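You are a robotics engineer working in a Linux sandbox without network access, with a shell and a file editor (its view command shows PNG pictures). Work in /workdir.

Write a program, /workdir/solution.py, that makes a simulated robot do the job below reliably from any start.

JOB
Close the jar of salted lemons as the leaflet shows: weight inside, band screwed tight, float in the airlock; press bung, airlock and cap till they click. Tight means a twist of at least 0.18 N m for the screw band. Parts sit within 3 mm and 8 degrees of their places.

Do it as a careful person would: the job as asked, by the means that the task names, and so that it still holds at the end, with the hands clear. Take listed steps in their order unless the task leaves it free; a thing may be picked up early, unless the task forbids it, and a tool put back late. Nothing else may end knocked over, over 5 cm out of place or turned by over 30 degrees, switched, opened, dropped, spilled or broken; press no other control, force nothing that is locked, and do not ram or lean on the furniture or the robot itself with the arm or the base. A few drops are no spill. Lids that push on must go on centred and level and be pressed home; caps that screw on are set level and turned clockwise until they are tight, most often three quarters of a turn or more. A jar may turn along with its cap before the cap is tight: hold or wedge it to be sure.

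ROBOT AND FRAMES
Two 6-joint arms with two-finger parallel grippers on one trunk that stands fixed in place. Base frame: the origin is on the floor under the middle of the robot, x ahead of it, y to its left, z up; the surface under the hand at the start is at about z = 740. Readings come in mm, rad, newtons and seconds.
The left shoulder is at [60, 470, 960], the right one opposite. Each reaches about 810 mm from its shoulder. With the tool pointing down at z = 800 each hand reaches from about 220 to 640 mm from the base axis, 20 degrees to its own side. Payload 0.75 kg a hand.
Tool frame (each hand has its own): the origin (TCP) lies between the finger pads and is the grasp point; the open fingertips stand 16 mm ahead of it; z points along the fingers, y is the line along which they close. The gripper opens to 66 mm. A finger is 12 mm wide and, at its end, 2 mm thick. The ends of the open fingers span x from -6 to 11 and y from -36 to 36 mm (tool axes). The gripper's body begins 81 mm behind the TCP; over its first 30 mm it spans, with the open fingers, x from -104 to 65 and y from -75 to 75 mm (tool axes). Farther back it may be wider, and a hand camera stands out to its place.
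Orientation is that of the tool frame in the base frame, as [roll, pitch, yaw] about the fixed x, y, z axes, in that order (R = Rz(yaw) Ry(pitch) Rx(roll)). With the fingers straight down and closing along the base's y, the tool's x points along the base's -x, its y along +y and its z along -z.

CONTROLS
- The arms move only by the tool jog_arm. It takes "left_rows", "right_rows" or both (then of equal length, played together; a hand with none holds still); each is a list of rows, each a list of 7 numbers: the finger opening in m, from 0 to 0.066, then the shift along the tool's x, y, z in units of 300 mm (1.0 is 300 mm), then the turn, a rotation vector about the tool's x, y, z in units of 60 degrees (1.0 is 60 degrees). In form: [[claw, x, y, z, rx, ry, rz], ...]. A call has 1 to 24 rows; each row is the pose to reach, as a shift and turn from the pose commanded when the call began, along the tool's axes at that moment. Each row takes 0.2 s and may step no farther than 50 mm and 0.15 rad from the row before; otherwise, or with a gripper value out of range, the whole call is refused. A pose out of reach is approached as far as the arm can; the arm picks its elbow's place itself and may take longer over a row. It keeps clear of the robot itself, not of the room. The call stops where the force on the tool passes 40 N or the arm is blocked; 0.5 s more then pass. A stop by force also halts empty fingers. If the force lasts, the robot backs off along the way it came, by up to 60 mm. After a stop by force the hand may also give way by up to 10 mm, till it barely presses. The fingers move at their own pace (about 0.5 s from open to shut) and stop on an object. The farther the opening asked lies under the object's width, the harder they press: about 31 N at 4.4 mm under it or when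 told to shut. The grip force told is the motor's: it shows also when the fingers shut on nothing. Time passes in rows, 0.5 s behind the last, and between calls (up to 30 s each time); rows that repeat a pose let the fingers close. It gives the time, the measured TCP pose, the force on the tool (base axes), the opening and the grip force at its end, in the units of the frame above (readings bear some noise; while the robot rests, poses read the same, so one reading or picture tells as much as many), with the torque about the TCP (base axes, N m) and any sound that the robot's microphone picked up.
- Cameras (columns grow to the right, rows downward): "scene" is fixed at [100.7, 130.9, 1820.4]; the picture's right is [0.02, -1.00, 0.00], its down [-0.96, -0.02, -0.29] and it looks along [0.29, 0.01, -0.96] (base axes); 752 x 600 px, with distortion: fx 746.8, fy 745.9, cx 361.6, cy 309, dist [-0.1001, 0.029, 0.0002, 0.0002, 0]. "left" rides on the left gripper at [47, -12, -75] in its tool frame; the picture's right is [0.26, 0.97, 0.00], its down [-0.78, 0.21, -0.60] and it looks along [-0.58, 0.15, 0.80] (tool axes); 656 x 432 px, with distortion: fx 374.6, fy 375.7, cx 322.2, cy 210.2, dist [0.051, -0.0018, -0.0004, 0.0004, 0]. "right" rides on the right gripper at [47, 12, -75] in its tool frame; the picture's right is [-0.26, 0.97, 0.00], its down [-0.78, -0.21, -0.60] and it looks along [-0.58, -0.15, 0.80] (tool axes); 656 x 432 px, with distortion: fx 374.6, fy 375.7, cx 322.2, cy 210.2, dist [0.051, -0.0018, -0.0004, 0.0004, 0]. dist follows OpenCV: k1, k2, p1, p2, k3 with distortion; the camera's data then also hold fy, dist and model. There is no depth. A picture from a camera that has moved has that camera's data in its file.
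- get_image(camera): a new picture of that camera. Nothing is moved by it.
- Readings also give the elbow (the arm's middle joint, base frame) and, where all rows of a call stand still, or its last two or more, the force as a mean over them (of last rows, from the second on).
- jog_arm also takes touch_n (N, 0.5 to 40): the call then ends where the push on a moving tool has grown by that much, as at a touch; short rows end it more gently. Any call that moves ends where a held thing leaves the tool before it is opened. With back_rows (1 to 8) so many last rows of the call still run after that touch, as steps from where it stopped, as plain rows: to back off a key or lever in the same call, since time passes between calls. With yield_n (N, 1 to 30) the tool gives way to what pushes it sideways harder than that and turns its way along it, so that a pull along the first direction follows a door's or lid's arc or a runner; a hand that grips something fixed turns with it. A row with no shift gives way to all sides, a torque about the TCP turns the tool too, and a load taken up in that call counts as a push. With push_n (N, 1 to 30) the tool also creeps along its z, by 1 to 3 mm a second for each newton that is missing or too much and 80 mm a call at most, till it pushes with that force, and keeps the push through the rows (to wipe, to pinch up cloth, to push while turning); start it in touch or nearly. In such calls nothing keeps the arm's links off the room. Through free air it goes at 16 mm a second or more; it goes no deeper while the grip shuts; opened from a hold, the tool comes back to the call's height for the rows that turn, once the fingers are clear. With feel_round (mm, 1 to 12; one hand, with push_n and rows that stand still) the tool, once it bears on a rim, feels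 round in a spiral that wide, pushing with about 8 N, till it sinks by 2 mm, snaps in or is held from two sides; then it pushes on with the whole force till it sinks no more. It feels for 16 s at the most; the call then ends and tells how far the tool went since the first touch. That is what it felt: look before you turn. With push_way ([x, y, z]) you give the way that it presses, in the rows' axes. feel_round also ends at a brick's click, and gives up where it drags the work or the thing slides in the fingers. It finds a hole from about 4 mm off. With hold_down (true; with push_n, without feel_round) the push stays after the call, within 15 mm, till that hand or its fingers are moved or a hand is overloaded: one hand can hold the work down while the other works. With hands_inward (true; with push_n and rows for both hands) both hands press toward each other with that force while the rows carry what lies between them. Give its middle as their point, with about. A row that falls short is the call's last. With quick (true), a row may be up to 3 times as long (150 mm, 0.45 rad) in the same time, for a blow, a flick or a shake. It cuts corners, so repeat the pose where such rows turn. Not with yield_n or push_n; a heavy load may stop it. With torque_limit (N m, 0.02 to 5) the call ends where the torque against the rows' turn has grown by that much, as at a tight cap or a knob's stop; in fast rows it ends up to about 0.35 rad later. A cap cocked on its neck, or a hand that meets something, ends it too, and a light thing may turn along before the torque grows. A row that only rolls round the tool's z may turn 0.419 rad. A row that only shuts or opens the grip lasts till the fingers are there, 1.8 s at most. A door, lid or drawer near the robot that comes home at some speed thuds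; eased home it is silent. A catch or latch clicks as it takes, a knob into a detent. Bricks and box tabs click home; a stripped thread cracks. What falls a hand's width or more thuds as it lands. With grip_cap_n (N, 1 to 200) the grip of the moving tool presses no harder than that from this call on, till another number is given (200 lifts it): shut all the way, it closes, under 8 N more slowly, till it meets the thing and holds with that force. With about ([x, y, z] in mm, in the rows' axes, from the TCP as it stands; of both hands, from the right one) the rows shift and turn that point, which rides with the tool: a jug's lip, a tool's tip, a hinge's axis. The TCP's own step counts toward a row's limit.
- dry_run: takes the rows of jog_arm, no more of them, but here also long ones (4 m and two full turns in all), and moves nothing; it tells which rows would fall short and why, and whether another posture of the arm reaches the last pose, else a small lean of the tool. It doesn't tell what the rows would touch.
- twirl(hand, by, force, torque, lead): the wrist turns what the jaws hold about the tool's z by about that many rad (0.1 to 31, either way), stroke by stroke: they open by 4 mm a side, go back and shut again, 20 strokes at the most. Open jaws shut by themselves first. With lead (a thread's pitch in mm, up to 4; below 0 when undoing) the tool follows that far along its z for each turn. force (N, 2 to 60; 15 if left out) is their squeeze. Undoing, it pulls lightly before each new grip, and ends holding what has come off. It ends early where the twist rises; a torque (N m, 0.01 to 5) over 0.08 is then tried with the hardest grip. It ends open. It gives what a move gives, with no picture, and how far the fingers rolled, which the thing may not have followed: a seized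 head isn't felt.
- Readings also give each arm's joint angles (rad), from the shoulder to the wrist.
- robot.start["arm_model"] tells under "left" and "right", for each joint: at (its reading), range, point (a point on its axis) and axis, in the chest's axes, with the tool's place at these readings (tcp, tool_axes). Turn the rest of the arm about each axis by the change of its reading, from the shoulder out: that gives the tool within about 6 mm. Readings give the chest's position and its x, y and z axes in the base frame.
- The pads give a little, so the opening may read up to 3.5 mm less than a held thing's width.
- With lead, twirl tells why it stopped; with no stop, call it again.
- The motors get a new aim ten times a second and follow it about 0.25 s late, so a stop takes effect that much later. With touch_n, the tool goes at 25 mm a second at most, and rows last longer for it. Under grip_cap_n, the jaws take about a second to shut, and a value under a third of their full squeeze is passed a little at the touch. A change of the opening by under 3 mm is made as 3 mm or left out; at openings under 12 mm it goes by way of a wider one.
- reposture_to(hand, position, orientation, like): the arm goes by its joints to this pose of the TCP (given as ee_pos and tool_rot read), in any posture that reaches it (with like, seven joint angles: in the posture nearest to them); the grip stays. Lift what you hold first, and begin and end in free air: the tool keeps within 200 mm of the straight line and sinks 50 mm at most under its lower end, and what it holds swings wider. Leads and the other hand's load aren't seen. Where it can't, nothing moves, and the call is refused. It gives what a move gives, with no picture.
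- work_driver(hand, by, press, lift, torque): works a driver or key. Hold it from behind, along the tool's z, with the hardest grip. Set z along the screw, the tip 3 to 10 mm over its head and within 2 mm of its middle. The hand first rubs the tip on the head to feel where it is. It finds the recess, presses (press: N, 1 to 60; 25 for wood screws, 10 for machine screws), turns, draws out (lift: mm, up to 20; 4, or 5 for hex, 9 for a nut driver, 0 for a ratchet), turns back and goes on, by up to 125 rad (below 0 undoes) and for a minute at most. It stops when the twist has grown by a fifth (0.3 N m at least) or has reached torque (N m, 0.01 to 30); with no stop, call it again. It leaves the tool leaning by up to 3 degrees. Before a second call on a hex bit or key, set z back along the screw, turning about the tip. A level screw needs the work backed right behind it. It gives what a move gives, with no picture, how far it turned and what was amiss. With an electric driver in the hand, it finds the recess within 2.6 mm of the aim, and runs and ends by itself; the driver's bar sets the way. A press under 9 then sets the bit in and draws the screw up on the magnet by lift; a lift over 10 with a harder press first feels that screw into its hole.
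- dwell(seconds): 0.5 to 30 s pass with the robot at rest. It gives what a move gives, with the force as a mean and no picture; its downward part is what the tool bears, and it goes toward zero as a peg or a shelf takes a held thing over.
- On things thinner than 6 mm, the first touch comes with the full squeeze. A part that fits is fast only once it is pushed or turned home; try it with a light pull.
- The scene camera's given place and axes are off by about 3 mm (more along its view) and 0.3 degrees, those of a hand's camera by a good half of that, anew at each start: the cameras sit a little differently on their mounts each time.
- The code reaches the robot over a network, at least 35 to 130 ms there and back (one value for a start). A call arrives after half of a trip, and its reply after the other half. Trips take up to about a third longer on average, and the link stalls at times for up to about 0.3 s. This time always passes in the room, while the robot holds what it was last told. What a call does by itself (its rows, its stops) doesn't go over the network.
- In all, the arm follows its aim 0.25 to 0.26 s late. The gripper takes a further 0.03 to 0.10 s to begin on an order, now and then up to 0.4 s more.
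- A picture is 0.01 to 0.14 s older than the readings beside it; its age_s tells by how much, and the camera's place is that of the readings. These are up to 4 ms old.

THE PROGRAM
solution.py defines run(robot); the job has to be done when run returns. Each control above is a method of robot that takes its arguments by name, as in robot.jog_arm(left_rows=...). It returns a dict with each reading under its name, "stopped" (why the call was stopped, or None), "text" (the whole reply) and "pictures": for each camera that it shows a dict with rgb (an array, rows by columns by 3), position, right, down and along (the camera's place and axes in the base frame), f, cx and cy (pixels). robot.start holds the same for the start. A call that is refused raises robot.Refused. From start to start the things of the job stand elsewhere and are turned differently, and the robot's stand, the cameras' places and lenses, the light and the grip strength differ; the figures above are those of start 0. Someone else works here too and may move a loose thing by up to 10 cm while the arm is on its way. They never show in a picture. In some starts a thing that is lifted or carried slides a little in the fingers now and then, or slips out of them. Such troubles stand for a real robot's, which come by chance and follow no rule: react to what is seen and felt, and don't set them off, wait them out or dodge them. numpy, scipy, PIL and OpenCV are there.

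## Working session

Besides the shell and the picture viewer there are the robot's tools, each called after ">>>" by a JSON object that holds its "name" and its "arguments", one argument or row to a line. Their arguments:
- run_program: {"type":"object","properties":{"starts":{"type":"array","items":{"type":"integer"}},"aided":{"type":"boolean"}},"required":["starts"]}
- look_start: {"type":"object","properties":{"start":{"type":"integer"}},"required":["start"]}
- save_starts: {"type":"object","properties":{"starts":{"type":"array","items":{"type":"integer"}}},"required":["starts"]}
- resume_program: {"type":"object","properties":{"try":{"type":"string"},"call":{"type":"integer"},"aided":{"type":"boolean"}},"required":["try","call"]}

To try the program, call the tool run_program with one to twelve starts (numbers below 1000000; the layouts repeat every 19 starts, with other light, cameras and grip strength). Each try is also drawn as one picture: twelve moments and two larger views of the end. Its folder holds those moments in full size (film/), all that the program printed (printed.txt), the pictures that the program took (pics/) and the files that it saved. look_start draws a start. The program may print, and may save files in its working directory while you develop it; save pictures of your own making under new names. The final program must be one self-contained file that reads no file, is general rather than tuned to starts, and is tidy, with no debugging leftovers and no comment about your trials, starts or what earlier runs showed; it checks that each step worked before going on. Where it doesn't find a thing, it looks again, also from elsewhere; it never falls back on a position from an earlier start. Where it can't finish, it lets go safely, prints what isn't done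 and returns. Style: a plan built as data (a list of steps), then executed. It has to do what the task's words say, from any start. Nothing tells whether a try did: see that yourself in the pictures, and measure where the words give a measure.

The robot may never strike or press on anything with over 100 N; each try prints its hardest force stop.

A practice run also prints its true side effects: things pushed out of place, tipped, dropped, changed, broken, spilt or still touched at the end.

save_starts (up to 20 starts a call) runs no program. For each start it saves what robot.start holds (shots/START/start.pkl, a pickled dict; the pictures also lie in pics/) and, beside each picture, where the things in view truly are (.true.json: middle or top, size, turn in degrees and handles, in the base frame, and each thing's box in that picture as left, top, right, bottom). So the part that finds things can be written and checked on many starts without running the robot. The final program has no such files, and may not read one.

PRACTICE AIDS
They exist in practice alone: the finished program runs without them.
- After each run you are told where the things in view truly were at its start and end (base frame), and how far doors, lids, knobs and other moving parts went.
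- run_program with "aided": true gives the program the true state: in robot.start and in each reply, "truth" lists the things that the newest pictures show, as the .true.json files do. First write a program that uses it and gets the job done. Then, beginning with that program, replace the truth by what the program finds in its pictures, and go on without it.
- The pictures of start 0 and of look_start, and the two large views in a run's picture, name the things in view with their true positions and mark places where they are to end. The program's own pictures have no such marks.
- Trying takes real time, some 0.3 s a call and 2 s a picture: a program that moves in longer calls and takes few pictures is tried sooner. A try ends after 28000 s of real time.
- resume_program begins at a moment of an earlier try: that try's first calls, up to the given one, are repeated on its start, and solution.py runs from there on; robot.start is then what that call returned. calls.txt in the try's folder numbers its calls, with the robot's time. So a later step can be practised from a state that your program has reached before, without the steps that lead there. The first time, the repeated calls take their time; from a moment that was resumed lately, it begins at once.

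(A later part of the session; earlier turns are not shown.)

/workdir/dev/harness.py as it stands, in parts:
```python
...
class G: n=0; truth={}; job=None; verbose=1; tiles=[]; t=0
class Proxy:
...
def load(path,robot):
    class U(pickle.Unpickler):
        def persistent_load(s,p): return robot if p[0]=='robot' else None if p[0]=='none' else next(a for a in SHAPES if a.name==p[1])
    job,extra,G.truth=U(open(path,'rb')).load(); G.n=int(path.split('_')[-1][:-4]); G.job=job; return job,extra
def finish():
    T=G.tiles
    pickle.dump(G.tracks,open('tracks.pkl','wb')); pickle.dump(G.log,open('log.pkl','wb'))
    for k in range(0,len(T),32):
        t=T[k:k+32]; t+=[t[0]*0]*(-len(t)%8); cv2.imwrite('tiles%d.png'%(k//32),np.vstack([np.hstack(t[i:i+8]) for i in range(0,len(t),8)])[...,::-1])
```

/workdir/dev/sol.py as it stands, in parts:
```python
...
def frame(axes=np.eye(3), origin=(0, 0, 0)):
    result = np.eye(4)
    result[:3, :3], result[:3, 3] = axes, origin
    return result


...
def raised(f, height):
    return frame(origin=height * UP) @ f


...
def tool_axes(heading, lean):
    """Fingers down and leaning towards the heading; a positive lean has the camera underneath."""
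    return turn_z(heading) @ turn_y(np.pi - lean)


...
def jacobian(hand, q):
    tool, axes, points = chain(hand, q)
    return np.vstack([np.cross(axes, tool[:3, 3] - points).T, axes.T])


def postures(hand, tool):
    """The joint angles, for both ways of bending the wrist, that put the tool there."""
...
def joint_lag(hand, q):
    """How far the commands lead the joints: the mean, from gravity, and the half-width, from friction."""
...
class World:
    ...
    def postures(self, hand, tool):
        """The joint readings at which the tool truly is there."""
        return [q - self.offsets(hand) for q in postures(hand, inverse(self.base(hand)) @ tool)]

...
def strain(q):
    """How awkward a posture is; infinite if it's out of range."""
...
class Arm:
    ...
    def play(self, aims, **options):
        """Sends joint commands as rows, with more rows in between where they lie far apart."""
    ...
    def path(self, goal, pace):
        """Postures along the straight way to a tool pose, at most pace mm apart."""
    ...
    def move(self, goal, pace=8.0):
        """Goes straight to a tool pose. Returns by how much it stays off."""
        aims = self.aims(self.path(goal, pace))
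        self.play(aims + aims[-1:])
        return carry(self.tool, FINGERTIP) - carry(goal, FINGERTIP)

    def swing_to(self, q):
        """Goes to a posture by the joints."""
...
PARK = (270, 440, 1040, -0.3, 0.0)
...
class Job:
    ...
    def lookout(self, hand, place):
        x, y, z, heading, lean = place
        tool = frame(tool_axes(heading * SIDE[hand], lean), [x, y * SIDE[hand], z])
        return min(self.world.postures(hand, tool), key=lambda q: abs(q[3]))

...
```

>>> {"name": "run_program", "arguments": {
  "starts": [19,20],
  "aided": true
}}

```text
start 19: the program ran to its end; ended at 404 s after 255 calls; force stops 0; side effects: none; picture: runs/016_start19/film.png
truly, at the start (base frame, mm): lemon jar middle [362.0, 116.0, 807.0], turned 114.0 degrees; brown weight middle [334.0, 221.0, 751.0], turned -61.0 degrees; white jar lid middle [593.0, -178.0, 750.0], turned -172.0 degrees; orange float middle [489.0, -132.0, 756.0], turned -92.0 degrees; screw band middle [405.0, -97.0, 749.0], turned -29.0 degrees; red bung middle [519.0, 441.0, 750.0], turned -35.0 degrees; airlock cup middle [471.0, 446.0, 756.0], turned 145.0 degrees; green airlock cap middle [318.0, -52.0, 746.0], turned -94.0 degrees; airlock drainer middle [480.0, 330.0, 754.0], turned -90.0 degrees; salt mill middle [690.0, 420.0, 830.0], turned -90.0 degrees; leaflet middle [633.0, 134.0, 873.0], turned -91.0 degrees
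truly, at the end (base frame, mm): lemon jar middle [302.0, 36.0, 807.0], turned 115.0 degrees; brown weight middle [373.0, 81.0, 751.0], turned 40.0 degrees; white jar lid middle [389.0, 21.0, 750.0], turned 48.0 degrees; orange float middle [489.0, -132.0, 756.0], turned -92.0 degrees; screw band middle [373.0, 66.0, 759.0], turned 152.0 degrees; red bung middle [519.0, 441.0, 750.0], turned -35.0 degrees; airlock cup middle [471.0, 446.0, 756.0], turned 145.0 degrees; green airlock cap middle [318.0, -52.0, 746.0], turned -94.0 degrees; airlock drainer middle [480.0, 330.0, 754.0], turned -90.0 degrees; leaflet middle [633.0, 134.0, 873.0], turned -91.0 degrees; green pizza box lid flap middle [280.0, -645.0, 741.0], turned to 0.0 degrees (shut 90.0, open 0.0); salt mill middle [690.0, 420.0, 830.0], turned -90.0 degrees; green pizza box lid middle [280.0, -742.0, 741.0], turned to 0.0 degrees (shut 90.0, open 0.0); green pizza box left lid wing middle [188.0, -739.0, 741.0], turned to 0.0 degrees (shut 90.0, open 0.0); green pizza box right lid wing middle [372.0, -739.0, 741.0], turned to 0.0 degrees (shut 90.0, open 0.0)
truly, parts that move: green pizza box lid flap turns from 90 (shut) to 0 (open) degrees: 0 at the start, 0 to 0 on the way, 0 at the end; green pizza box lid turns from 90 (shut) to 0 (open) degrees: 0 at the start, 0 to 0 on the way, 0 at the end; green pizza box right lid wing turns from 90 (shut) to 0 (open) degrees: 0 at the start, 0 to 0 on the way, 0 at the end; green pizza box left lid wing turns from 90 (shut) to 0 (open) degrees: 0 at the start, 0 to 0 on the way, 0 at the end
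 #164 pos [  0.5  -0.4 -82.8] q5 -2.939 lag5 -8.7 F [-15.2  16.7   1.4] Tz -0.03 [([335.0, 98.0, 770.0], 146.0), ([309.0, 43.0, 807.0], 118.0)]
  #173 grip width 0.0 force 23.7
grip #173 pos [  7.5   3.6 -80.2] q5 -0.759 lag5 -34.0 F [0.5 4.9 7.4] Tz -0.08 [([353.0, 110.0, 771.0], 159.0), ([308.0, 41.0, 807.0], 118.0)]
tw1 #176 pos [ -1.8   9.3 -96.1] q5 -0.770 lag5 6.9 F [1.  0.1 2.7] Tz -0.07 [([355.0, 128.0, 754.0], -157.0), ([308.0, 41.0, 807.0], 118.0)]
  #184 grip width 0.0 force 25.8
grip #184 pos [ -3.   10.5 -98.6] q5 -0.775 lag5 2.6 F [-5.8  4.2  3.6] Tz -0.04 [([355.0, 128.0, 754.0], -157.0), ([308.0, 41.0, 807.0], 118.0)]
tw29 #188 pos [  -2.7   12.  -111.3] q5 -2.944 lag5 -3.2 F [-10.7  12.3   3.6] Tz 0.03 [([355.0, 128.0, 754.0], -157.0), ([308.0, 41.0, 807.0], 118.0)]
  #197 grip width 0.0 force 26.0
grip #197 pos [  -0.7   12.  -111.5] q5 -1.042 lag5 23.3 F [-4.7  5.5  4. ] Tz -0.12 [([364.0, 123.0, 749.0], -138.0), ([307.0, 41.0, 807.0], 118.0)]
tw29 #201 pos [   5.6   17.7 -122. ] q5 -2.927 lag5 -22.4 F [-9.9 12.8  4. ] Tz -0.18 [([364.0, 122.0, 749.0], -143.0), ([307.0, 41.0, 807.0], 118.0)]
  #210 grip width 9.0 force 33.2
grip #210 pos [   7.7   15.7 -121.8] q5 -1.218 lag5 -3.4 F [-3.1  3.7  2.4] Tz -0.13 [([349.0, 119.0, 750.0], 173.0), ([307.0, 41.0, 807.0], 118.0)]
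tw29 #214 pos [  13.7   13.9 -121.9] q5 -2.939 lag5 -2.1 F [-3.5  3.6 16.8] Tz 0.02 [([389.0, 151.0, 750.0], 13.0), ([307.0, 41.0, 807.0], 118.0)]
  #223 grip width 7.6 force 33.3
grip #223 pos [  20.    14.4 -118.2] q5 -0.946 lag5 10.8 F [-6.7  6.6  5.7] Tz -0.12 [([399.0, 149.0, 749.0], -20.0), ([307.0, 41.0, 807.0], 118.0)]
tw29 #227 pos [  23.7   13.3 -119.1] q5 -2.941 lag5 -8.8 F [-8.7  7.5 15.8] Tz -0.11 [([376.0, 107.0, 749.0], -176.0), ([307.0, 41.0, 807.0], 118.0)]
  #236 grip width 0.0 force 25.8
grip #236 pos [  24.3   10.3 -116.8] q5 -0.817 lag5 15.8 F [-2.6  1.6  5.9] Tz 0.13 [([379.0, 99.0, 753.0], 177.0), ([307.0, 41.0, 807.0], 118.0)]
tw29 #240 pos [  23.    12.6 -130. ] q5 -2.943 lag5 -1.7 F [-9.1  9.7  3.6] Tz 0.02 [([371.0, 89.0, 754.0], -179.0), ([307.0, 41.0, 807.0], 118.0)]
  #249 grip width 0.0 force 26.1
grip #249 pos [  26.    11.5 -129.4] q5 -1.180 lag5 21.9 F [-4.1  1.1  5.5] Tz 0.12 [([373.0, 66.0, 759.0], 152.0), ([302.0, 36.0, 807.0], 115.0)]
  est-truth jar[65.5 83.1 -0.1] bung[ 1.8  4.1 -0.2] cap[6.6 2.9 0.4] loat[8.4 4.1 0. ]  cup[-11.   13.6  -1.3] ight[ -4.4  39.  102.1] lid[-21.2  97.3 129.5] band[ 20.4  64.6 -10.2]
  saved at call 255

start 20: the program ran to its end; ended at 315 s after 237 calls; force stops 0; side effects: none; picture: runs/016_start20/film.png
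truly, at the start (base frame, mm): lemon jar middle [552.0, 23.0, 807.0], turned -30.0 degrees; brown weight middle [491.0, 318.0, 751.0], turned -96.0 degrees; white jar lid middle [399.0, -183.0, 750.0], turned -96.0 degrees; orange float middle [489.0, -74.0, 756.0], turned -160.0 degrees; screw band middle [589.0, -180.0, 749.0], turned -173.0 degrees; red bung middle [431.0, 157.0, 750.0], turned -156.0 degrees; airlock cup middle [507.0, 175.0, 756.0], turned -124.0 degrees; green airlock cap middle [656.0, -305.0, 746.0], turned -111.0 degrees; airlock drainer middle [551.0, 208.0, 754.0], turned -86.0 degrees
truly, at the end (base frame, mm): lemon jar middle [551.0, 30.0, 807.0], turned -38.0 degrees; brown weight middle [550.0, 28.0, 855.0], turned -38.0 degrees; white jar lid middle [551.0, 31.0, 879.0], turned 167.0 degrees; orange float middle [489.0, -74.0, 756.0], turned -160.0 degrees; screw band middle [551.0, 30.0, 875.0], turned -124.0 degrees; red bung middle [431.0, 157.0, 750.0], turned -156.0 degrees; airlock cup middle [507.0, 175.0, 756.0], turned -124.0 degrees; green airlock cap middle [656.0, -305.0, 746.0], turned -111.0 degrees; leaflet middle [764.0, -8.0, 873.0], turned -91.0 degrees; airlock drainer middle [551.0, 208.0, 754.0], turned -86.0 degrees; salt mill middle [790.0, 320.0, 830.0], turned -90.0 degrees
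truly, parts that move: green pizza box lid flap turns from 90 (shut) to 0 (open) degrees: 0 at the start, 0 to 0 on the way, 0 at the end
g5 12.7 F [14.6 12.4  6.4] Tz -0.03 [([551.0, 22.0, 876.0], -51.0), ([551.0, 22.0, 808.0], -32.0)]
  #176 grip width 57.0 force 33.2
grip #176 pos [ -2.8 -10.5  -9.7] q5 -1.197 lag5 -11.4 F [-18.1 -10.6   2.2] Tz 0.09 [([550.0, 21.0, 876.0], -52.0), ([550.0, 21.0, 808.0], -32.0)]
tw8 #179 pos [ -7.7  -9.3 -11.3] q5 -0.232 lag5 11.8 F [15.  13.6  5.4] Tz 0.07 [([551.0, 21.0, 875.0], -92.0), ([551.0, 22.0, 808.0], -32.0)]
  #187 grip width 55.1 force 32.4
grip #187 pos [ -2.3 -13.6 -13.1] q5 -1.203 lag5 1.4 F [15.9  8.3  3.5] Tz 0.08 [([551.0, 21.0, 875.0], -93.0), ([551.0, 21.0, 807.0], -32.0)]
  #189 jog_arm stopped=stopped in row 2 (right hand): the held thing left the tool; the commanded pose is now the measured one ['stopped in row 2 (right hand): the held thing left the tool; the commanded pose is now the measured one']
tw8 #190 pos [ -0.4 -25.8 -24.6] q5 -0.202 lag5 -7.4 F [11.6  8.1 -3.6] Tz 0.11 [([558.0, 30.0, 875.0], -93.0), ([558.0, 30.0, 807.0], -29.0)]
  #198 grip width 0.0 force 26.7
grip #198 pos [  2.3 -26.2 -17.5] q5 -1.243 lag5 -7.4 F [-21.6 -12.9   0.5] Tz 0.04 [([553.0, 31.0, 875.0], -110.0), ([553.0, 31.0, 807.0], -36.0)]
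tw17 #201 pos [  2.3 -32.5 -24.7] q5 1.183 lag5 -1.6 F [-14.9 -22.1   3.4] Tz 0.07 [([556.0, 34.0, 876.0], -100.0), ([555.0, 32.0, 809.0], -36.0)]
  #209 grip width 0.0 force 25.7
grip #209 pos [  3.6 -33.1 -16.4] q5 -1.260 lag5 3.5 F [-9.5 -6.4  3.1] Tz 0.03 [([552.0, 30.0, 875.0], -126.0), ([552.0, 30.0, 807.0], -37.0)]
tw17 #212 pos [  1.9 -37.8 -24.3] q5 1.178 lag5 -4.0 F [-14.8 -20.7   1.4] Tz 0.04 [([552.0, 30.0, 875.0], -121.0), ([552.0, 30.0, 807.0], -37.0)]
  #220 grip width 0.0 force 26.0
grip #220 pos [  4.6 -36.9 -13.8] q5 -1.267 lag5 -1.9 F [-8.  -5.9  2. ] Tz 0.03 [([552.0, 30.0, 875.0], -130.0), ([552.0, 30.0, 807.0], -38.0)]
tw17 #223 pos [  0.  -38.5 -21.5] q5 1.166 lag5 -7.3 F [-13.4 -20.1   1.6] Tz 0.05 [([552.0, 30.0, 875.0], -130.0), ([552.0, 30.0, 807.0], -38.0)]
  #231 grip width 0.0 force 25.8
grip #231 pos [  3.  -38.8  -9.6] q5 -1.306 lag5 1.1 F [-21.3 -13.3   0.8] Tz 0.05 [([551.0, 30.0, 875.0], -124.0), ([551.0, 30.0, 807.0], -38.0)]
  #237 see lid q0.25 sh1.00 d(tool) [-3.4 -0.3  0.8] tilt [-0.7 -0.8  0.7] rng 148
  #237 see band q0.02 sh0.28 d(tool) [4.2 5.6 2.9] tilt [-0.5  0.9  0.6] rng 122
  est-truth jar[ 1.6 -7.5 -0.2] bung[ 0.4 -0.6 -0.1] cap[-0.9 -1.   0.5] loat[-0.2 -1.3  0. ]  cup[ 0.4 -0.7 -0.7] ight[ 2.5 -4.9 -0.1] lid[ 0.7 -7.8  0.2] band[  4.4 -46.2  -6.4]
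  saved at call 237
```

```bash
cd /workdir; head -36 runs/016_start19/printed.txt | cut -c1-200; echo; head -60 runs/016_start20/printed.txt | cut -c1-200
```

```text
  est-truth jar[6.  2.8 0. ] bung[ 3.   4.3 -0.2] cap[6.8 1.9 0.4] band[ 7.7  2.6 -0.3] loat[8.8 2.9 0. ] ight[ 4.3  3.3 -0.7] lid[ 8.3  3.8 -0.4]  cup[-10.   14.   -1.3]
weight left c0.0 lean 8 head 330 q[ 0.7  0.4  2.1 -0.1  0.5  0.3] | left c0.0 lean 8 head 310 q[0.9 0.4 1.6 0.  1.  0. ]
  #23 see jar q-0.02 sh0.66 d(tool) [-2.1 -2.1 -0.9] tilt [-1.3 -1.3  0.2] rng 187
  #29 see weight q0.58 sh0.97 d(tool) [ 0.3  0.1 -2.8] tilt [-0.1  0.3  0. ] rng 118
  #33 grip width 12.5 force 32.8
  #39 see weight q0.52 sh0.71 d(tool) [ 0.1  0.2 -1.3] tilt [-0.   0.2  0. ] rng 101
  #47 see jar q-0.00 sh0.66 d(tool) [ 0.3 -2.5 -0.2] tilt [-0.  -1.7  0. ] rng 180
  #47 see weight q0.00 sh0.74 d(tool) [11.4 -3.3  1.2] tilt [ 0.7 -0.6 -0.1] rng 135
  est-truth jar[59.  75.7 -0.1] bung[ 3.   3.8 -0.2] cap[6.9 2.  0.4] band[ 7.7  2.8 -0.3] loat[8.8 3.  0. ] lid[ 8.3  3.9 -0.4]  cup[-9.9 13.5 -1.3] ight[  6.6   2.  102.1]
lid right c0.0 lean 32 head 30 q[0.5 0.8 1.4 0.1 0.4 0. ] | right c0.2 lean 32 head 60 q[ 1.1  0.8  0.9 -0.   0.9  0.1]
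  #56 see lid q0.53 sh0.83 d(tool) [0.1 0.6 0.2] tilt [ 0.6  0.  -0.3] rng 113
  #60 grip width 23.5 force 33.2
  #66 see lid q0.57 sh0.78 d(tool) [ 0.6  0.2 -0. ] tilt [ 0.3  0.5 -0.2] rng 102
  #74 see lid q0.05 sh0.78 d(tool) [  1.1 -11.1  -3.8] tilt [-2.4  0.8  1.5] rng 117
  est-truth jar[59.  75.7 -0.1] bung[ 2.9  3.8 -0.2] cap[6.9 2.  0.4] band[ 7.8  2.8 -0.3] loat[8.9 3.  0. ]  cup[-10.   13.4  -1.3] ight[  5.6   2.  102.1] lid[-30.2  69.3 129.5]
band left c0.3 lean 32 head 300 q[ 1.   1.   1.   0.1  0.5 -0. ] | left c0.1 lean 32 head 310 q[ 0.9  0.2  2.   0.   0.4 -0. ]
  #77 see lid q0.06 sh0.84 d(tool) [-1.  -9.1 -4.2] tilt [-0.2  1.   0.1] rng 106
  #82 see band q0.73 sh0.73 d(tool) [ 2.9  1.3 -0.7] tilt [ 0.3 -0.1 -0.2] rng 111
  #86 grip width 57.2 force 33.0
  #91 see band q0.68 sh0.98 d(tool) [ 0.3  0.1 -0.4] tilt [-0.1 -0.   0.1] rng 96
  saved at call 95
set #95 pos [-1.   0.2 -1.6] q5 -0.037 lag5 11.9 F [ 0.7 -2.3  4.9] Tz 0.07 [([362.0, 115.0, 877.0], -19.0), ([309.0, 43.0, 807.0], 118.0)]
tw30 #99 pos [ -0.2  -0.9 -14.4] q5 -2.923 lag5 -5.6 F [-16.6  17.1  -1.1] Tz 0.01 [([360.0, 117.0, 865.0], 175.0), ([309.0, 43.0, 807.0], 118.0)]
  #108 grip width 0.0 force 23.2
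grip #108 pos [ -1.   -0.2 -16.2] q5 -0.052 lag5 -15.8 F [-2.1  1.   1.1] Tz 0.05 [([335.0, 98.0, 770.0], 146.0), ([309.0, 43.0, 807.0], 118.0)]
tw30 #112 pos [ -0.6   0.  -28.4] q5 -2.920 lag5 -6.9 F [-14.8  15.7  -0.9] Tz 0.04 [([335.0, 98.0, 770.0], 146.0), ([309.0, 43.0, 807.0], 118.0)]
  #121 grip width 0.0 force 25.1
grip #121 pos [ -0.1  -0.6 -29.2] q5 -0.400 lag5 -12.5 F [ 1.8 -0.6  3.5] Tz -0.10 [([335.0, 98.0, 770.0], 146.0), ([309.0, 43.0, 807.0], 118.0)]
tw29 #125 pos [ -0.3  -0.1 -41.1] q5 -2.922 lag5 -4.4 F [-15.1  16.5   1. ] Tz 0.02 [([335.0, 98.0, 770.0], 146.0), ([309.0, 43.0, 807.0], 118.0)]
  #134 grip width 0.0 force 24.3
grip #134 pos [  0.3   0.3 -43.3] q5 -0.461 lag5 -12.6 F [-4.   2.3  2. ] Tz 0.10 [([335.0, 98.0, 770.0], 146.0), ([309.0, 43.0, 807.0], 118.0)]
tw29 #138 pos [  0.5   0.7 -56.2] q5 -2.930 lag5 -0.4 F [-15.8  17.2   1.3] Tz -0.01 [([335.0, 98.0, 770.0], 146.0), ([309.0, 43.0, 807.0], 118.0)]
  #147 grip width 0.0 force 25.6
grip #147 pos [  0.1   0.1 -57.3] q5 -0.555 lag5 -7.0 F [-7.7  6.4  0.8] Tz -0.13 [([335.0, 98.0, 770.0], 146.0), ([309.0, 43.0, 807.0], 118.0)]
tw29 #151 pos [ -0.3   0.3 -70.9] q5 -2.934 lag5 -2.6 F [-14.8  15.8   1.1] Tz -0.02 [([335.0, 98.0, 770.0], 146.0), ([309.0, 43.0, 807.0], 118.0)]
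  #160 grip width 0.0 force 23.6

  est-truth jar[ 0.3  0.  -0.1] bung[ 0.2 -0.3 -0.1] cap[-1.2 -0.1  0.5] band[-1.3 -0.1 -0.3] loat[-0.4 -0.8  0. ] ight[ 0.3 -0.4 -0.9] lid[-0.8 -0.1 -0.5]  cup[ 0.3 -0.3 -0.7]
weight left c0.3 lean 32 head 260 q[ 0.1  0.7  1.6  0.7  1.  -2.1] | left c0.3 lean 32 head 320 q[ 0.7  0.8  0.9 -0.1  0.8  0.1]
  #23 see jar q0.60 sh0.46 d(tool) [-1.   1.3  0.5] tilt [ 0.1  0.1 -0.1] rng 174
  #29 see weight q0.60 sh1.00 d(tool) [-0.3 -1.1 -1.6] tilt [-0.5  0.1  0.3] rng 112
  #33 grip width 12.6 force 33.7
  #40 see weight q0.58 sh0.80 d(tool) [0.3 0.4 0.2] tilt [ 0.   0.4 -0. ] rng 102
  #48 see weight q0.35 sh0.73 d(tool) [-0.4 -0.2 -0.7] tilt [ 0.2 -0.1 -0.1] rng 129
  est-truth jar[ 0.2 -0.3 -0.2] bung[-0.1 -0.4 -0.1] cap[-1.2 -0.5  0.5] band[-1.4 -0.4 -0.3] loat[-0.6 -1.1  0. ] lid[-1.  -0.5 -0.5]  cup[-0.1 -0.5 -0.7] ight[ 0.1 -0.7 -0.1]
lid right c0.3 lean 40 head 130 q[ 0.4  0.8  1.6  0.7  1.1 -2.3] | right c0.4 lean 40 head 50 q[ 0.8  0.9  0.9  0.1  0.7 -0.2]
  #57 see lid q0.67 sh0.74 d(tool) [0.1 0.9 0.1] tilt [ 0.2 -0.  -0.1] rng 111
  #61 grip width 23.3 force 33.2
  #68 see lid q0.45 sh0.80 d(tool) [ 0.  -0.4  0.3] tilt [-0.4 -0.8  0.4] rng 101
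  #76 see lid q0.53 sh0.60 d(tool) [ 0.2 -0.  -0.3] tilt [ 0.6  0.3 -0.5] rng 118
  est-truth jar[ 0.3 -0.2 -0.2] bung[-0.1 -0.4 -0.1] cap[-1.1 -0.4  0.5] band[-1.3 -0.3 -0.3] loat[-0.5 -1.   0. ]  cup[-0.1 -0.4 -0.7] ight[ 0.2 -0.7 -0.1] lid[ 0.7 -1.2  0.4]
band right c0.5 lean 48 head 70 q[ 0.3  0.9  1.4  1.2  0.7 -1.9] | right c0.7 lean 48 head 50 q[ 0.8  0.8  1.1  0.2  0.4 -0.3]
  #79 see lid q0.46 sh0.82 d(tool) [ 0.4 -0.2 -0.4] tilt [ 0.5  0.1 -0.5] rng 107
  #85 see band q0.39 sh0.88 d(tool) [ 0.3 -1.6 -1.1] tilt [-0.   0.3  0. ] rng 104
  #89 grip width 57.7 force 32.9
  #95 see band q0.49 sh0.99 d(tool) [ 0.1  0.1 -0.6] tilt [-0.1 -0.4  0.1] rng 98
  saved at call 99
set #99 pos [1.6 0.7 8.5] q5 -0.257 lag5 -13.0 F [2.1 1.4 9.8] Tz 0.04 [([555.0, 25.0, 887.0], 167.0), ([552.0, 24.0, 807.0], -30.0)]
tw1 #102 pos [1.7 0.  7.4] q5 -0.241 lag5 -20.2 F [ 4.3  4.1 17.4] Tz 0.24 [([555.0, 24.0, 886.0], 166.0), ([552.0, 23.0, 807.0], -30.0)]
  #110 grip width 57.7 force 33.4
grip #110 pos [1.1 1.1 6.3] q5 -1.150 lag5 12.9 F [13.9  8.5  5.6] Tz -0.08 [([553.0, 24.0, 878.0], 166.0), ([553.0, 24.0, 808.0], -30.0)]
tw7 #113 pos [-0.7 -0.3  5.3] q5 -0.276 lag5 28.1 F [14.9 13.2  7. ] Tz 0.07 [([552.0, 23.0, 878.0], 131.0), ([552.0, 23.0, 808.0], -31.0)]
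  #121 grip width 58.1 force 33.0
grip #121 pos [-0.4 -0.3  3.8] q5 -1.155 lag5 -3.1 F [-19.  -12.9   2.3] Tz 0.01 [([552.0, 24.0, 878.0], 131.0), ([552.0, 24.0, 807.0], -30.0)]
tw7 #124 pos [-2.2 -1.6  3.9] q5 -0.297 lag5 12.3 F [15.6 13.1  7.1] Tz 0.05 [([551.0, 23.0, 878.0], 96.0), ([552.0, 23.0, 808.0], -30.0)]
  #132 grip width 57.4 force 32.6
grip #132 pos [-0.9 -2.3  2.2] q5 -1.159 lag5 -5.5 F [2.6 0.8 3.3] Tz -0.02 [([552.0, 23.0, 877.0], 96.0), ([552.0, 23.0, 807.0], -31.0)]
tw7 #135 pos [-3.  -2.6  2. ] q5 -0.300 lag5 10.8 F [15.2 12.6  6. ] Tz 0.07 [([551.0, 23.0, 877.0], 62.0), ([552.0, 23.0, 808.0], -31.0)]
  #143 grip width 58.1 force 33.2
grip #143 pos [-1.2 -3.2 -0.3] q5 -1.154 lag5 -9.0 F [2.4 1.5 2.8] Tz -0.06 [([552.0, 23.0, 877.0], 61.0), ([552.0, 23.0, 807.0], -31.0)]
tw7 #146 pos [-3.2 -3.  -1.2] q5 -0.264 lag5 -15.1 F [15.3 12.9  5.7] Tz 0.07 [([552.0, 23.0, 876.0], 26.0), ([552.0, 23.0, 808.0], -31.0)]
  #154 grip width 57.0 force 32.8
grip #154 pos [-3.1 -5.3 -4.8] q5 -1.154 lag5 1.2 F [-16.3 -11.1   0.3] Tz 0.07 [([550.0, 22.0, 877.0], 26.0), ([551.0, 22.0, 808.0], -31.0)]
tw7 #157 pos [-5.5 -5.9 -4.9] q5 -0.251 lag5 -10.4 F [15.9 14.3  5.1] Tz 0.16 [([550.0, 21.0, 877.0], -9.0), ([551.0, 21.0, 808.0], -32.0)]
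  #165 grip width 57.0 force 32.7
grip #165 pos [-1.4 -8.9 -7.8] q5 -1.183 lag5 -0.6 F [3.1 2.2 0.6] Tz 0.05 [([551.0, 22.0, 876.0], -11.0), ([551.0, 22.0, 808.0], -32.0)]
tw8 #168 pos [-6.5 -7.7 -8.6] q5 -0.236 lag5 12.7 F [14.6 12.4  6.4] Tz -0.03 [([551.0, 22.0, 876.0], -51.0), ([551.0, 22.0, 808.0], -32.0)]
  #176 grip width 57.0 force 33.2
grip #176 pos [ -2.8 -10.5  -9.7] q5 -1.197 lag5 -11.4 F [-18.1 -10.6   2.2] Tz 0.09 [([550.0, 21.0, 876.0], -52.0), ([550.0, 21.0, 808.0], -32.0)]
tw8 #179 pos [ -7.7  -9.3 -11.3] q5 -0.232 lag5 11.8 F [15.  13.6  5.4] Tz 0.07 [([551.0, 21.0, 875.0], -92.0), ([551.0, 22.0, 808.0], -32.0)]
  #187 grip width 55.1 force 32.4
grip #187 pos [ -2.3 -13.6 -13.1] q5 -1.203 lag5 1.4 F [15.9  8.3  3.5] Tz 0.08 [([551.0, 21.0, 875.0], -93.0), ([551.0, 21.0, 807.0], -32.0)]
  #189 jog_arm stopped=stopped in row 2 (right hand): the held thing left the tool; the commanded pose is now the measured one ['stopped in row 2 (right hand): the held thing left the tool; the comman
tw8 #190 pos [ -0.4 -25.8 -24.6] q5 -0.202 lag5 -7.4 F [11.6  8.1 -3.6] Tz 0.11 [([558.0, 30.0, 875.0], -93.0), ([558.0, 30.0, 807.0], -29.0)]
  #198 grip width 0.0 force 26.7
grip #198 pos [  2.3 -26.2 -17.5] q5 -1.243 lag5 -7.4 F [-21.6 -12.9   0.5] Tz 0.04 [([553.0, 31.0, 875.0], -110.0), ([553.0, 31.0, 807.0], -36.0)]
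tw17 #201 pos [  2.3 -32.5 -24.7] q5 1.183 lag5 -1.6 F [-14.9 -22.1   3.4] Tz 0.07 [([556.0, 34.0, 876.0], -100.0), ([555.0, 32.0, 809.0], -36.0)]
  #209 grip width 0.0 force 25.7
grip #209 pos [  3.6 -33.1 -16.4] q5 -1.260 lag5 3.5 F [-9.5 -6.4  3.1] Tz 0.03 [([552.0, 30.0, 875.0], -126.0), ([552.0, 30.0, 807.0], -37.0)]
tw17 #212 pos [  1.9 -37.8 -24.3] q5 1.178 lag5 -4.0 F [-14.8 -20.7   1.4] Tz 0.04 [([552.0, 30.0, 875.0], -121.0), ([552.0, 30.0, 807.0], -37.0)]
  #220 grip width 0.0 force 26.0
grip #220 pos [  4.6 -36.9 -13.8] q5 -1.267 lag5 -1.9 F [-8.  -5.9  2. ] Tz 0.03 [([552.0, 30.0, 875.0], -130.0), ([552.0, 30.0, 807.0], -38.0)]
tw17 #223 pos [  0.  -38.5 -21.5] q5 1.166 lag5 -7.3 F [-13.4 -20.1   1.6] Tz 0.05 [([552.0, 30.0, 875.0], -130.0), ([552.0, 30.0, 807.0], -38.0)]
  #231 grip width 0.0 force 25.8
grip #231 pos [  3.  -38.8  -9.6] q5 -1.306 lag5 1.1 F [-21.3 -13.3   0.8] Tz 0.05 [([551.0, 30.0, 875.0], -124.0), ([551.0, 30.0, 807.0], -38.0)]
  #237 see lid q0.25 sh1.00 d(tool) [-3.4 -0.3  0.8] tilt [-0.7 -0.8  0.7] rng 148
  #237 see band q0.02 sh0.28 d(tool) [4.2 5.6 2.9] tilt [-0.5  0.9  0.6] rng 122
```

View /workdir/runs/016_start20/film.png

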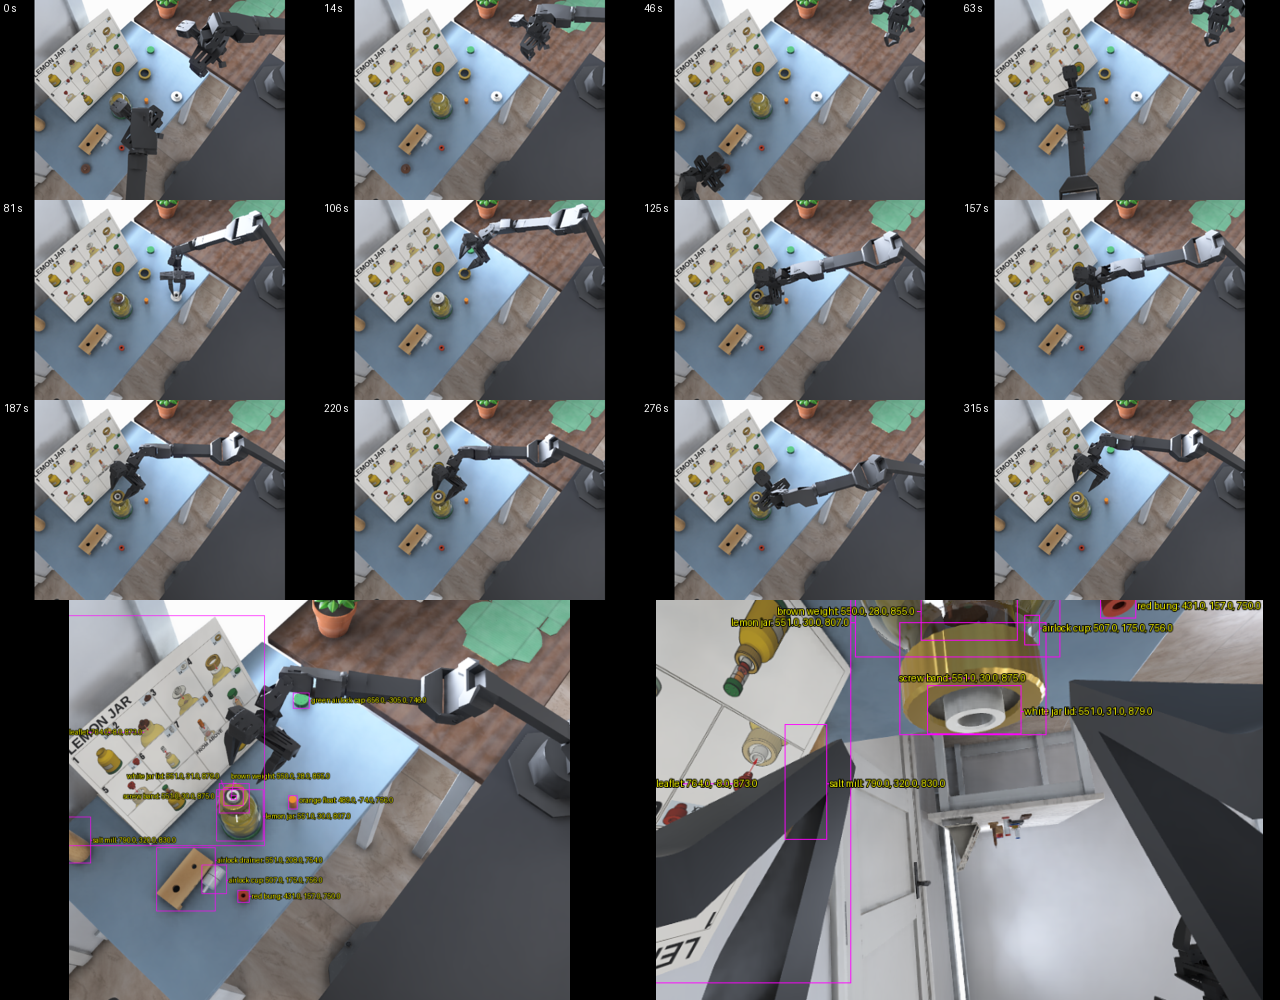

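```bash
cd /workdir; cat > dev/t7.py <<'E'
import sys,pickle; sys.path.insert(0,'/workdir/dev')
from sol import *
np.set_printoptions(precision=1,suppress=True,linewidth=200)
import matplotlib
E
cat > dev/t7.py <<'E'
import sys,pickle; sys.path.insert(0,'/workdir/dev')
from sol import *
np.set_printoptions(precision=1,suppress=True,linewidth=200)
for run in sys.argv[1:]:
    L=pickle.load(open('runs/%s/log.pkl'%run,'rb')); last={}
    rows=[]
    for e in L:
        h=e['hand']
        if h in last and e['aim'] is not None and not e['stopped']:
            mean,half=joint_lag(h,e['q']); tau=jacobian(h,e['q']).T@np.r_[np.array(e['F'])/1000,e['M']]*[1]*6 if 0 else None
            J=jacobian(h,e['q']); tau=J[:3].T@np.array(e['F'])/1000+J[3:].T@np.array(e['M'])
            rows.append((e['n'],h,e['q']-last[h],e['aim']-e['q']-mean,half,tau,e['held']))
        last[h]=e['q']
    for r in rows:
        if 24<=r[0]<=100: print(r[0],r[1][0],'dq',np.clip(r[2]*1000,-99,99).round().astype(int),'lag',r[3]*1000,'h1 %.1f'%(r[4][1]*1000),'tau',np.round(r[5]*10),r[6] and r[6][:2])
    for j in range(6):
        x=np.array([r[3][j] for r in rows]); y=np.array([r[5][j] for r in rows]); k=np.polyfit(x,y,1); print(j,'K %.0f'%k[0],'off %.2f'%k[1],'res %.2f'%np.std(y-np.polyval(k,x)))
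E
python dev/t7.py 016_start20
```

```text
24 l dq [ 0  2 -2  1 -9  0] lag [-1.8 12.1  1.2 -0.  -6.7 -4.1] h1 16.0 tau [-1. -5.  8. -1. 11. -1.] None
25 l dq [  1   1 -99   3  99 -11] lag [ -2.  -17.4  -8.8   3.1   4.   -1. ] h1 16.0 tau [ 1. 44. 23. -0.  1. -0.] None
26 l dq [-99 -88  99  99 -42 -99] lag [  0.4 -17.3   9.9   6.6  -3.9  -4.3] h1 15.2 tau [-11.   0. -52.   1. -42.  -0.] None
27 l dq [-99 -91  99  99 -47 -99] lag [ -0.6 -14.3   7.5   5.6  -1.8  -3.4] h1 13.7 tau [-14.   6. -42.   5. -29.  -0.] None
28 l dq [  2  21  -2   7 -18 -17] lag [ 1.8 11.6 -7.1  5.4  4.   1. ] h1 13.8 tau [12.  3. 37. -7. 24. -0.] None
30 l dq [ 0  6  6  1 -8  0] lag [ 2.3 11.6  7.3  4.8 -3.   1.4] h1 13.8 tau [ -2. -23. -19.   4.   0.  -1.] None
31 l dq [  0  14   6   7 -20 -16] lag [ 2.7 15.8  0.9  5.2  3.   1.1] h1 13.8 tau [ -1. -24. -16.   4.   3.  -1.] None
32 l dq [ 0 17 -2  7 -5 -9] lag [  2.9  14.2 -11.8   2.8   0.6   2.2] h1 13.8 tau [14.  4. 36. -6. 26. -1.] None
33 l dq [ 0  2 -7  0  2 -1] lag [ 3.  12.4 -5.2  2.4 -1.4  2.9] h1 13.8 tau [10. -5. 24. -4. 17. -0.] None
34 l dq [  1 -75   0 -37  61  59] lag [  2.3 -13.7  -5.9   3.6   0.8   1.2] h1 13.7 tau [ -5.  30.   2.  -5. -12.  -1.] we
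35 l dq [  1 -99 -31 -51  99  96] lag [  2.7 -16.5  -4.9   3.9   2.6   3.7] h1 13.5 tau [ 0. 36. 20. -7. -5.  0.] we
36 l dq [ 99  99 -99 -99 -13  99] lag [-1.6 13.7 -5.1  3.6  1.3  3. ] h1 15.0 tau [ 8. 18. 52. -2. 35.  0.] we
37 l dq [ 99  99 -99 -99   0  99] lag [-3.3 12.8 -0.3  0.3 -7.8  4.7] h1 16.0 tau [ 5. 36. 63.  3. 51.  0.] we
38 l dq [ -8   0  99  -2 -99   9] lag [ -1.4 -18.8   6.5  -1.7  -5.5   5. ] h1 16.0 tau [  7.  -6. -60.   0. -52.  -0.] we
39 l dq [  1  -3  19  -3 -24   5] lag [  3.  -15.6  10.3   1.5 -10.    1.5] h1 16.0 tau [ -7. -11. -55.  -2. -44.   0.] we
41 l dq [  4   6  11  -9 -11   6] lag [ 3.  15.5  9.8 -1.2 -9.8 -0.5] h1 16.0 tau [ -3. -30. -20.  -1.  -5.  -0.] we
42 l dq [  2   6   5   0 -10   0] lag [ 1.1 13.4 10.6  3.2 -8.  -4.3] h1 16.0 tau [ -5. -35. -27.  -1.  -9.   0.] we
43 l dq [ 0  0  3  2 -6 -2] lag [-3.8 12.9 13.1  1.8 -9.  -3.8] h1 16.0 tau [  6. -36. -28.   0.  -9.  -0.] we
44 l dq [ -3  16  37   2 -54   0] lag [-2.  14.2 11.7 -3.5 -6.3 -0.2] h1 16.0 tau [  1. -32. -25.  -0.  -8.  -0.] we
45 l dq [ 0  0 -2 -2  6  0] lag [ -2.2  13.9  13.7  -1.7 -12.2  -0.1] h1 16.0 tau [ 2. 18. 31.  2. 18.  0.] we
46 l dq [  0 -20 -58   0  83  -4] lag [ -1.9 -17.3  -6.1   5.4  -0.1  -3. ] h1 16.0 tau [  5.  35.   5.   1. -11.  -0.] None
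47 l dq [ 0 -3  0  5  0 -1] lag [ -2.  -14.1  -6.4   0.2  -0.6  -2.1] h1 16.0 tau [ -0.  26.  -7.  -0. -17.  -0.] None
49 l dq [-99 -99  99  39  99 -99] lag [-2.1 -5.7  8.8 -0.   7.3  3.4] h1 7.8 tau [  2.  -4. -30.   1. -20.   0.] None
50 r dq [ 99  99 -99  76 -99  -3] lag [-2.7 17.9 -6.3  1.5 -8.3 -3.8] h1 16.2 tau [10.  6. 38.  1. 32. -0.] None
52 r dq [-1  2 -3  2 -3 -2] lag [-1.3 15.9 -3.1 -0.3 -5.7 -1.5] h1 16.2 tau [ 3.  3. 33.  1. 27.  1.] None
53 r dq [  1 -15 -99 -14  99  19] lag [ -1.9 -13.4 -15.1  -4.    8.    6.4] h1 16.1 tau [-4. 40. 15. -0. -4.  1.] None
54 r dq [-99 -65  99  99  99 -99] lag [ -1.4 -14.9   4.    7.9   4.4  -4.7] h1 15.3 tau [-13.   7. -42.   0. -38.  -0.] None
55 r dq [-99 -70  99  99  99 -99] lag [ -2.2 -13.2   4.1   5.9   8.5   2.2] h1 13.8 tau [-16.  13. -32.   2. -32.  -0.] None
56 r dq [ 0 19 -9  5 -6 -3] lag [-2.2 12.1 -2.3  5.3 -3.7 -5.2] h1 13.9 tau [15.  3. 33. -6. 25. -0.] None
58 r dq [  0  15   0   3 -11 -13] lag [-2.5 10.2 12.2  6.6 -3.8 -3. ] h1 13.9 tau [ -5. -17. -12.   2.   2.  -1.] None
59 r dq [  0  10  11   7 -17 -14] lag [-2.7 15.4  4.5  3.3  3.2  1.7] h1 13.9 tau [ -1. -22. -13.   4.   4.  -0.] None
60 r dq [  0  15 -10  -1   0  -1] lag [-2.8 15.3 -5.8  6.1  3.  -3.7] h1 13.9 tau [16.  2. 34. -6. 23.  0.] None
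61 r dq [ 0  1 -4  0  1 -2] lag [-2.8 14.  -1.6  5.7  1.6 -1.7] h1 13.9 tau [13. -1. 32. -5. 22.  0.] None
62 r dq [ -1 -77   9 -26  52  49] lag [ -1.9 -14.6   5.5   3.3   3.1   5.6] h1 13.8 tau [-11.  13. -32.   5. -32.   0.] li
63 r dq [  0 -99 -17 -35  99  92] lag [ -1.9 -14.5  -6.    2.2   8.2   6.2] h1 13.6 tau [ 1. 29. 11. -5. -9.  0.] li
64 r dq [ 99  99 -99 -99 -99  99] lag [-0.2 13.8 -2.8  3.1 -1.1  0.5] h1 15.2 tau [12. 10. 42. -1. 31.  0.] li
65 r dq [ 99  99 -99 -99 -99  99] lag [ -0.9  19.7 -12.3  -4.   -0.7   5.5] h1 16.1 tau [-4. 21. 50. -1. 45.  0.] li
66 r dq [ -2  19  99  11 -99 -20] lag [-3.5 14.8  9.4  4.9 -4.  -2.2] h1 16.2 tau [  8. -24. -18.   1.  -6.  -1.] li
67 r dq [ -2   3  21   5 -24  -7] lag [-2.9 13.4 11.5  4.6 -8.9  0.7] h1 16.2 tau [  3. -30. -21.  -0.  -6.  -1.] li
69 r dq [  4  -3  40 -18 -42   8] lag [  3.4 -17.9   6.4   0.2  -5.1   1.8] h1 16.1 tau [  0.  24.  -9.   1. -16.   0.] li
70 r dq [  1  -5   7   7 -12  -8] lag [  3.9 -14.   -0.8  -1.3  -1.1   4.4] h1 16.1 tau [ -2.  18. -22.  -2. -23.  -1.] li
71 r dq [ 2  4 -7 -7  0  7] lag [ 2.1 16.4 -2.7  1.9 -5.3  3. ] h1 16.1 tau [-3. 12. 42. -0. 30.  0.] li
72 r dq [ -1  10  11   2 -18   1] lag [ 1.8 16.4 11.7  6.5 -7.9 -7.1] h1 16.2 tau [  3. -27.   1.  -0.  11.  -0.] li
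73 r dq [ -2   0   1   5  -6 -10] lag [ 3.5 16.  10.2  1.1 -2.2  2.8] h1 16.2 tau [ -4. -28.  -5.  -1.   3.  -1.] li
74 r dq [  0 -21 -59  -3  85   3] lag [  3.4 -17.4  -1.4  -6.9  -4.2  10.3] h1 16.1 tau [ 1. 40. 18.  0. -0.  0.] None
75 r dq [ 0 -1 -5  0  5  0] lag [  3.2 -16.1   3.4  -7.   -9.2  10.2] h1 16.1 tau [ 4. 41. 23. -1.  4. -1.] None
77 r dq [ -7 -99  99  49 -99 -26] lag [ -2.7 -18.4  11.8   8.1  -9.1  -7.8] h1 15.8 tau [ -3.  11. -38.  -1. -31.  -1.] None
78 r dq [ -1  50  99  47 -99 -59] lag [ -2.6  16.1   9.7   5.9 -10.   -0.4] h1 15.8 tau [  4. -41. -27.   0.  -8.  -1.] None
80 r dq [ 0  0  1  2 -4  0] lag [-2.4 15.6  8.3  4.2 -6.3 -0.4] h1 15.8 tau [ -0. -29. -21.  -0.  -6.  -1.] None
81 r dq [  0 -52 -99 -49  99  54] lag [ -2.5 -16.   -3.7   3.9  -0.6  -2.1] h1 15.8 tau [-4. 47. 27. -0.  6.  1.] None
82 r dq [-99  -9  99  99  99 -99] lag [  0.4 -17.3  10.8   8.7   1.1  -5.1] h1 14.8 tau [-16.  20. -29.   3. -29.  -1.] None
83 r dq [  0  99   7  99 -47 -99] lag [ 4.8 15.6  4.3  3.1 -6.9  3.9] h1 15.0 tau [ -4. -23. -13.   2.   3.  -1.] None
84 r dq [  2  26 -19  10  -4 -12] lag [  4.1  10.4   1.7   8.6 -10.   -3.2] h1 15.1 tau [ 8. -8. 23. -6. 19. -1.] None
86 r dq [ -2   6   4  11 -16 -16] lag [-3.2 12.1 12.6 12.  -0.6 -9.6] h1 15.1 tau [  4. -27. -19.   4.   2.  -1.] None
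87 r dq [ -1  22  -5  22  -5 -31] lag [-3.3 15.3 -2.7 11.4  0.3 -7.2] h1 15.1 tau [ 13. -12.  15.  -4.  17.  -1.] None
88 r dq [  0  15   0  20  -2 -25] lag [-3.2 14.2 -1.9  1.4  2.7  5.6] h1 15.1 tau [  9. -19.   9.  -2.  10.  -1.] None
89 r dq [-1  1 -4 -9  3 13] lag [-2.5 12.9  1.6 10.4 -0.  -7.1] h1 15.1 tau [  8. -13.  12.  -2.  15.  -0.] None
90 r dq [  0 -74  19 -72  19  85] lag [ -2.  -19.    7.1  -0.2   4.4   6.8] h1 15.0 tau [-16.  34. -18.   3. -27.   1.] ba
91 r dq [  0 -99 -52 -99  99  99] lag [ -1.6 -17.6  -3.4  -4.1   0.3   9.1] h1 14.6 tau [-6. 39. 18. -6. -6.  1.] ba
92 r dq [ 99  99 -99 -99 -99  99] lag [-1.2 16.1 -8.9 -6.7  4.   9.3] h1 15.7 tau [ 3. 10. 43.  1. 28.  1.] ba
93 r dq [ -4  56  99  38 -99 -44] lag [ -1.8  13.9  13.7   1.7 -13.8   0.1] h1 15.8 tau [  7. -32. -22.   1.  -6.  -1.] ba
94 r dq [  0   8  20   9 -28  -6] lag [ -1.5  15.4  11.1   1.8 -11.3  -3.2] h1 15.8 tau [  3. -36. -25.   1.  -7.  -0.] ba
96 r dq [  4   9   4 -21 -16  10] lag [  0.8  15.6  11.4  10.  -11.8  -6.8] h1 15.8 tau [ -4. -26. -17.   0.  -4.   0.] ba
97 r dq [ -1   4   4  10  -8 -13] lag [ -2.4  15.6  11.2   8.7 -11.   -3.5] h1 15.8 tau [  3. -25. -18.  -0.  -5.  -1.] ba
98 r dq [ 0  2  2  3 -7 -2] lag [-2.5 17.4 11.7  7.8 -9.8 -3.9] h1 15.9 tau [  6. -37. -25.   1.  -7.  -1.] ba
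99 r dq [ -1   2   9  13 -30   0] lag [ -1.8  28.6  11.4   3.2   1.5 -13. ] h1 15.9 tau [ -2. -66. -45.   2. -14.   0.] ba
0 K -47 off 0.27 res 1.33
1 K -103 off 0.76 res 2.79
2 K -185 off 0.28 res 2.68
3 K -26 off 0.15 res 0.35
4 K -4 off 0.24 res 2.36
5 K -2 off -0.00 res 0.07
```

```bash
cd /workdir; cat > solution.py <<'E'
import sys; sys.path.insert(0,'/workdir/dev')
from harness import *
def run(robot):
    robot=Proxy(robot); G.verbose=1; rng=np.random.default_rng(int(robot.start['left_ee_pos'][0]*10))
    try:
        job=G.job=Job(robot); out=[]
        job.arms['right'].swing_to(job.lookout('right',PARK))
        arm=job.arms['left']; h='left'
        for k in range(14):
            while True:
                T=frame(tool_axes(rng.uniform(-2.5,1.5),rng.uniform(-.6,1.3)),[rng.uniform(250,480),rng.uniform(-20,450),rng.uniform(1000,1040)])
                qs=[q for q in postures(h,T) if strain(q)<1.5 and q[4]>0]
                if qs and (postures(h,raised(T,-30))) and T[0,3]+100*abs(T[0,0])<520: break
            arm.swing_to(qs[0])
            def rec(kind):
                r=arm.reply; out.append(dict(k=k,kind=kind,aim=arm.aim,q=arm.q,F=r[h+'_ft_force'],M=r[h+'_torque'],t=r['time_s']))
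            rec('swing')
            for z,pace,d in((-10,8,0),(-15,4,0),(-18,4,0),(-18,4,1.5),(-20,2,1.5),(-10,4,0)):
                arm.move(frame(origin=np.r_[rng.normal(size=2)*d,z])@T,pace); rec('move')
                for i in range(2): arm.play([arm.aim]); rec('hold')
        pickle.dump(out,open('lag.pkl','wb'))
    finally: finish()
E
```

```text
(no output)
```

>>> {"name": "run_program", "arguments": {
  "starts": [20,26],
  "aided": true
}}

```text
start 20: the program ran to its end; ended at 282 s after 277 calls; force stops 0; side effects: none; picture: runs/017_start20/film.png
truly, at the start (base frame, mm): lemon jar middle [552.0, 23.0, 807.0], turned -30.0 degrees; brown weight middle [491.0, 318.0, 751.0], turned -96.0 degrees; white jar lid middle [399.0, -183.0, 750.0], turned -96.0 degrees; orange float middle [489.0, -74.0, 756.0], turned -160.0 degrees; screw band middle [589.0, -180.0, 749.0], turned -173.0 degrees; red bung middle [431.0, 157.0, 750.0], turned -156.0 degrees; airlock cup middle [507.0, 175.0, 756.0], turned -124.0 degrees; green airlock cap middle [656.0, -305.0, 746.0], turned -111.0 degrees; airlock drainer middle [551.0, 208.0, 754.0], turned -86.0 degrees
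truly, at the end (base frame, mm): lemon jar middle [552.0, 23.0, 807.0], turned -30.0 degrees; brown weight middle [491.0, 318.0, 751.0], turned -96.0 degrees; white jar lid middle [399.0, -183.0, 750.0], turned -96.0 degrees; orange float middle [489.0, -74.0, 756.0], turned -160.0 degrees; screw band middle [589.0, -180.0, 749.0], turned -173.0 degrees; red bung middle [431.0, 157.0, 750.0], turned -156.0 degrees; airlock cup middle [507.0, 175.0, 756.0], turned -124.0 degrees; green airlock cap middle [656.0, -305.0, 746.0], turned -111.0 degrees; airlock drainer middle [551.0, 208.0, 754.0], turned -86.0 degrees; green pizza box lid flap middle [380.0, -745.0, 741.0], turned to 0.0 degrees (shut 90.0, open 0.0)
truly, parts that move: green pizza box lid flap turns from 90 (shut) to 0 (open) degrees: 0 at the start, 0 to 0 on the way, 0 at the end

start 26: the program ran to its end; ended at 260 s after 271 calls; force stops 0; side effects: none; picture: runs/017_start26/film.png
truly, at the start (base frame, mm): lemon jar middle [514.0, -44.0, 807.0], turned -9.0 degrees; brown weight middle [355.0, 21.0, 751.0], turned -103.0 degrees; white jar lid middle [402.0, -78.0, 750.0], turned 89.0 degrees; orange float middle [536.0, 149.0, 756.0], turned 87.0 degrees; screw band middle [379.0, -238.0, 749.0], turned 136.0 degrees; red bung middle [457.0, 102.0, 750.0], turned -24.0 degrees; airlock cup middle [572.0, 209.0, 756.0], turned 160.0 degrees; green airlock cap middle [518.0, -144.0, 746.0], turned -72.0 degrees; airlock drainer middle [539.0, 250.0, 754.0], turned -122.0 degrees; leaflet middle [711.0, 60.0, 873.0], turned -90.0 degrees
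truly, at the end (base frame, mm): lemon jar middle [514.0, -44.0, 807.0], turned -9.0 degrees; brown weight middle [355.0, 21.0, 751.0], turned -103.0 degrees; white jar lid middle [402.0, -78.0, 750.0], turned 89.0 degrees; orange float middle [536.0, 149.0, 756.0], turned 87.0 degrees; screw band middle [379.0, -238.0, 749.0], turned 136.0 degrees; red bung middle [457.0, 102.0, 750.0], turned -24.0 degrees; airlock cup middle [572.0, 209.0, 756.0], turned 160.0 degrees; green airlock cap middle [518.0, -144.0, 746.0], turned -72.0 degrees; airlock drainer middle [539.0, 250.0, 754.0], turned -122.0 degrees; leaflet middle [711.0, 60.0, 873.0], turned -90.0 degrees; salt mill middle [740.0, 370.0, 830.0], turned -90.0 degrees; green pizza box lid flap middle [330.0, -695.0, 741.0], turned to 0.0 degrees (shut 90.0, open 0.0)
truly, parts that move: green pizza box lid flap turns from 90 (shut) to 0 (open) degrees: 0 at the start, 0 to 0 on the way, 0 at the end
```

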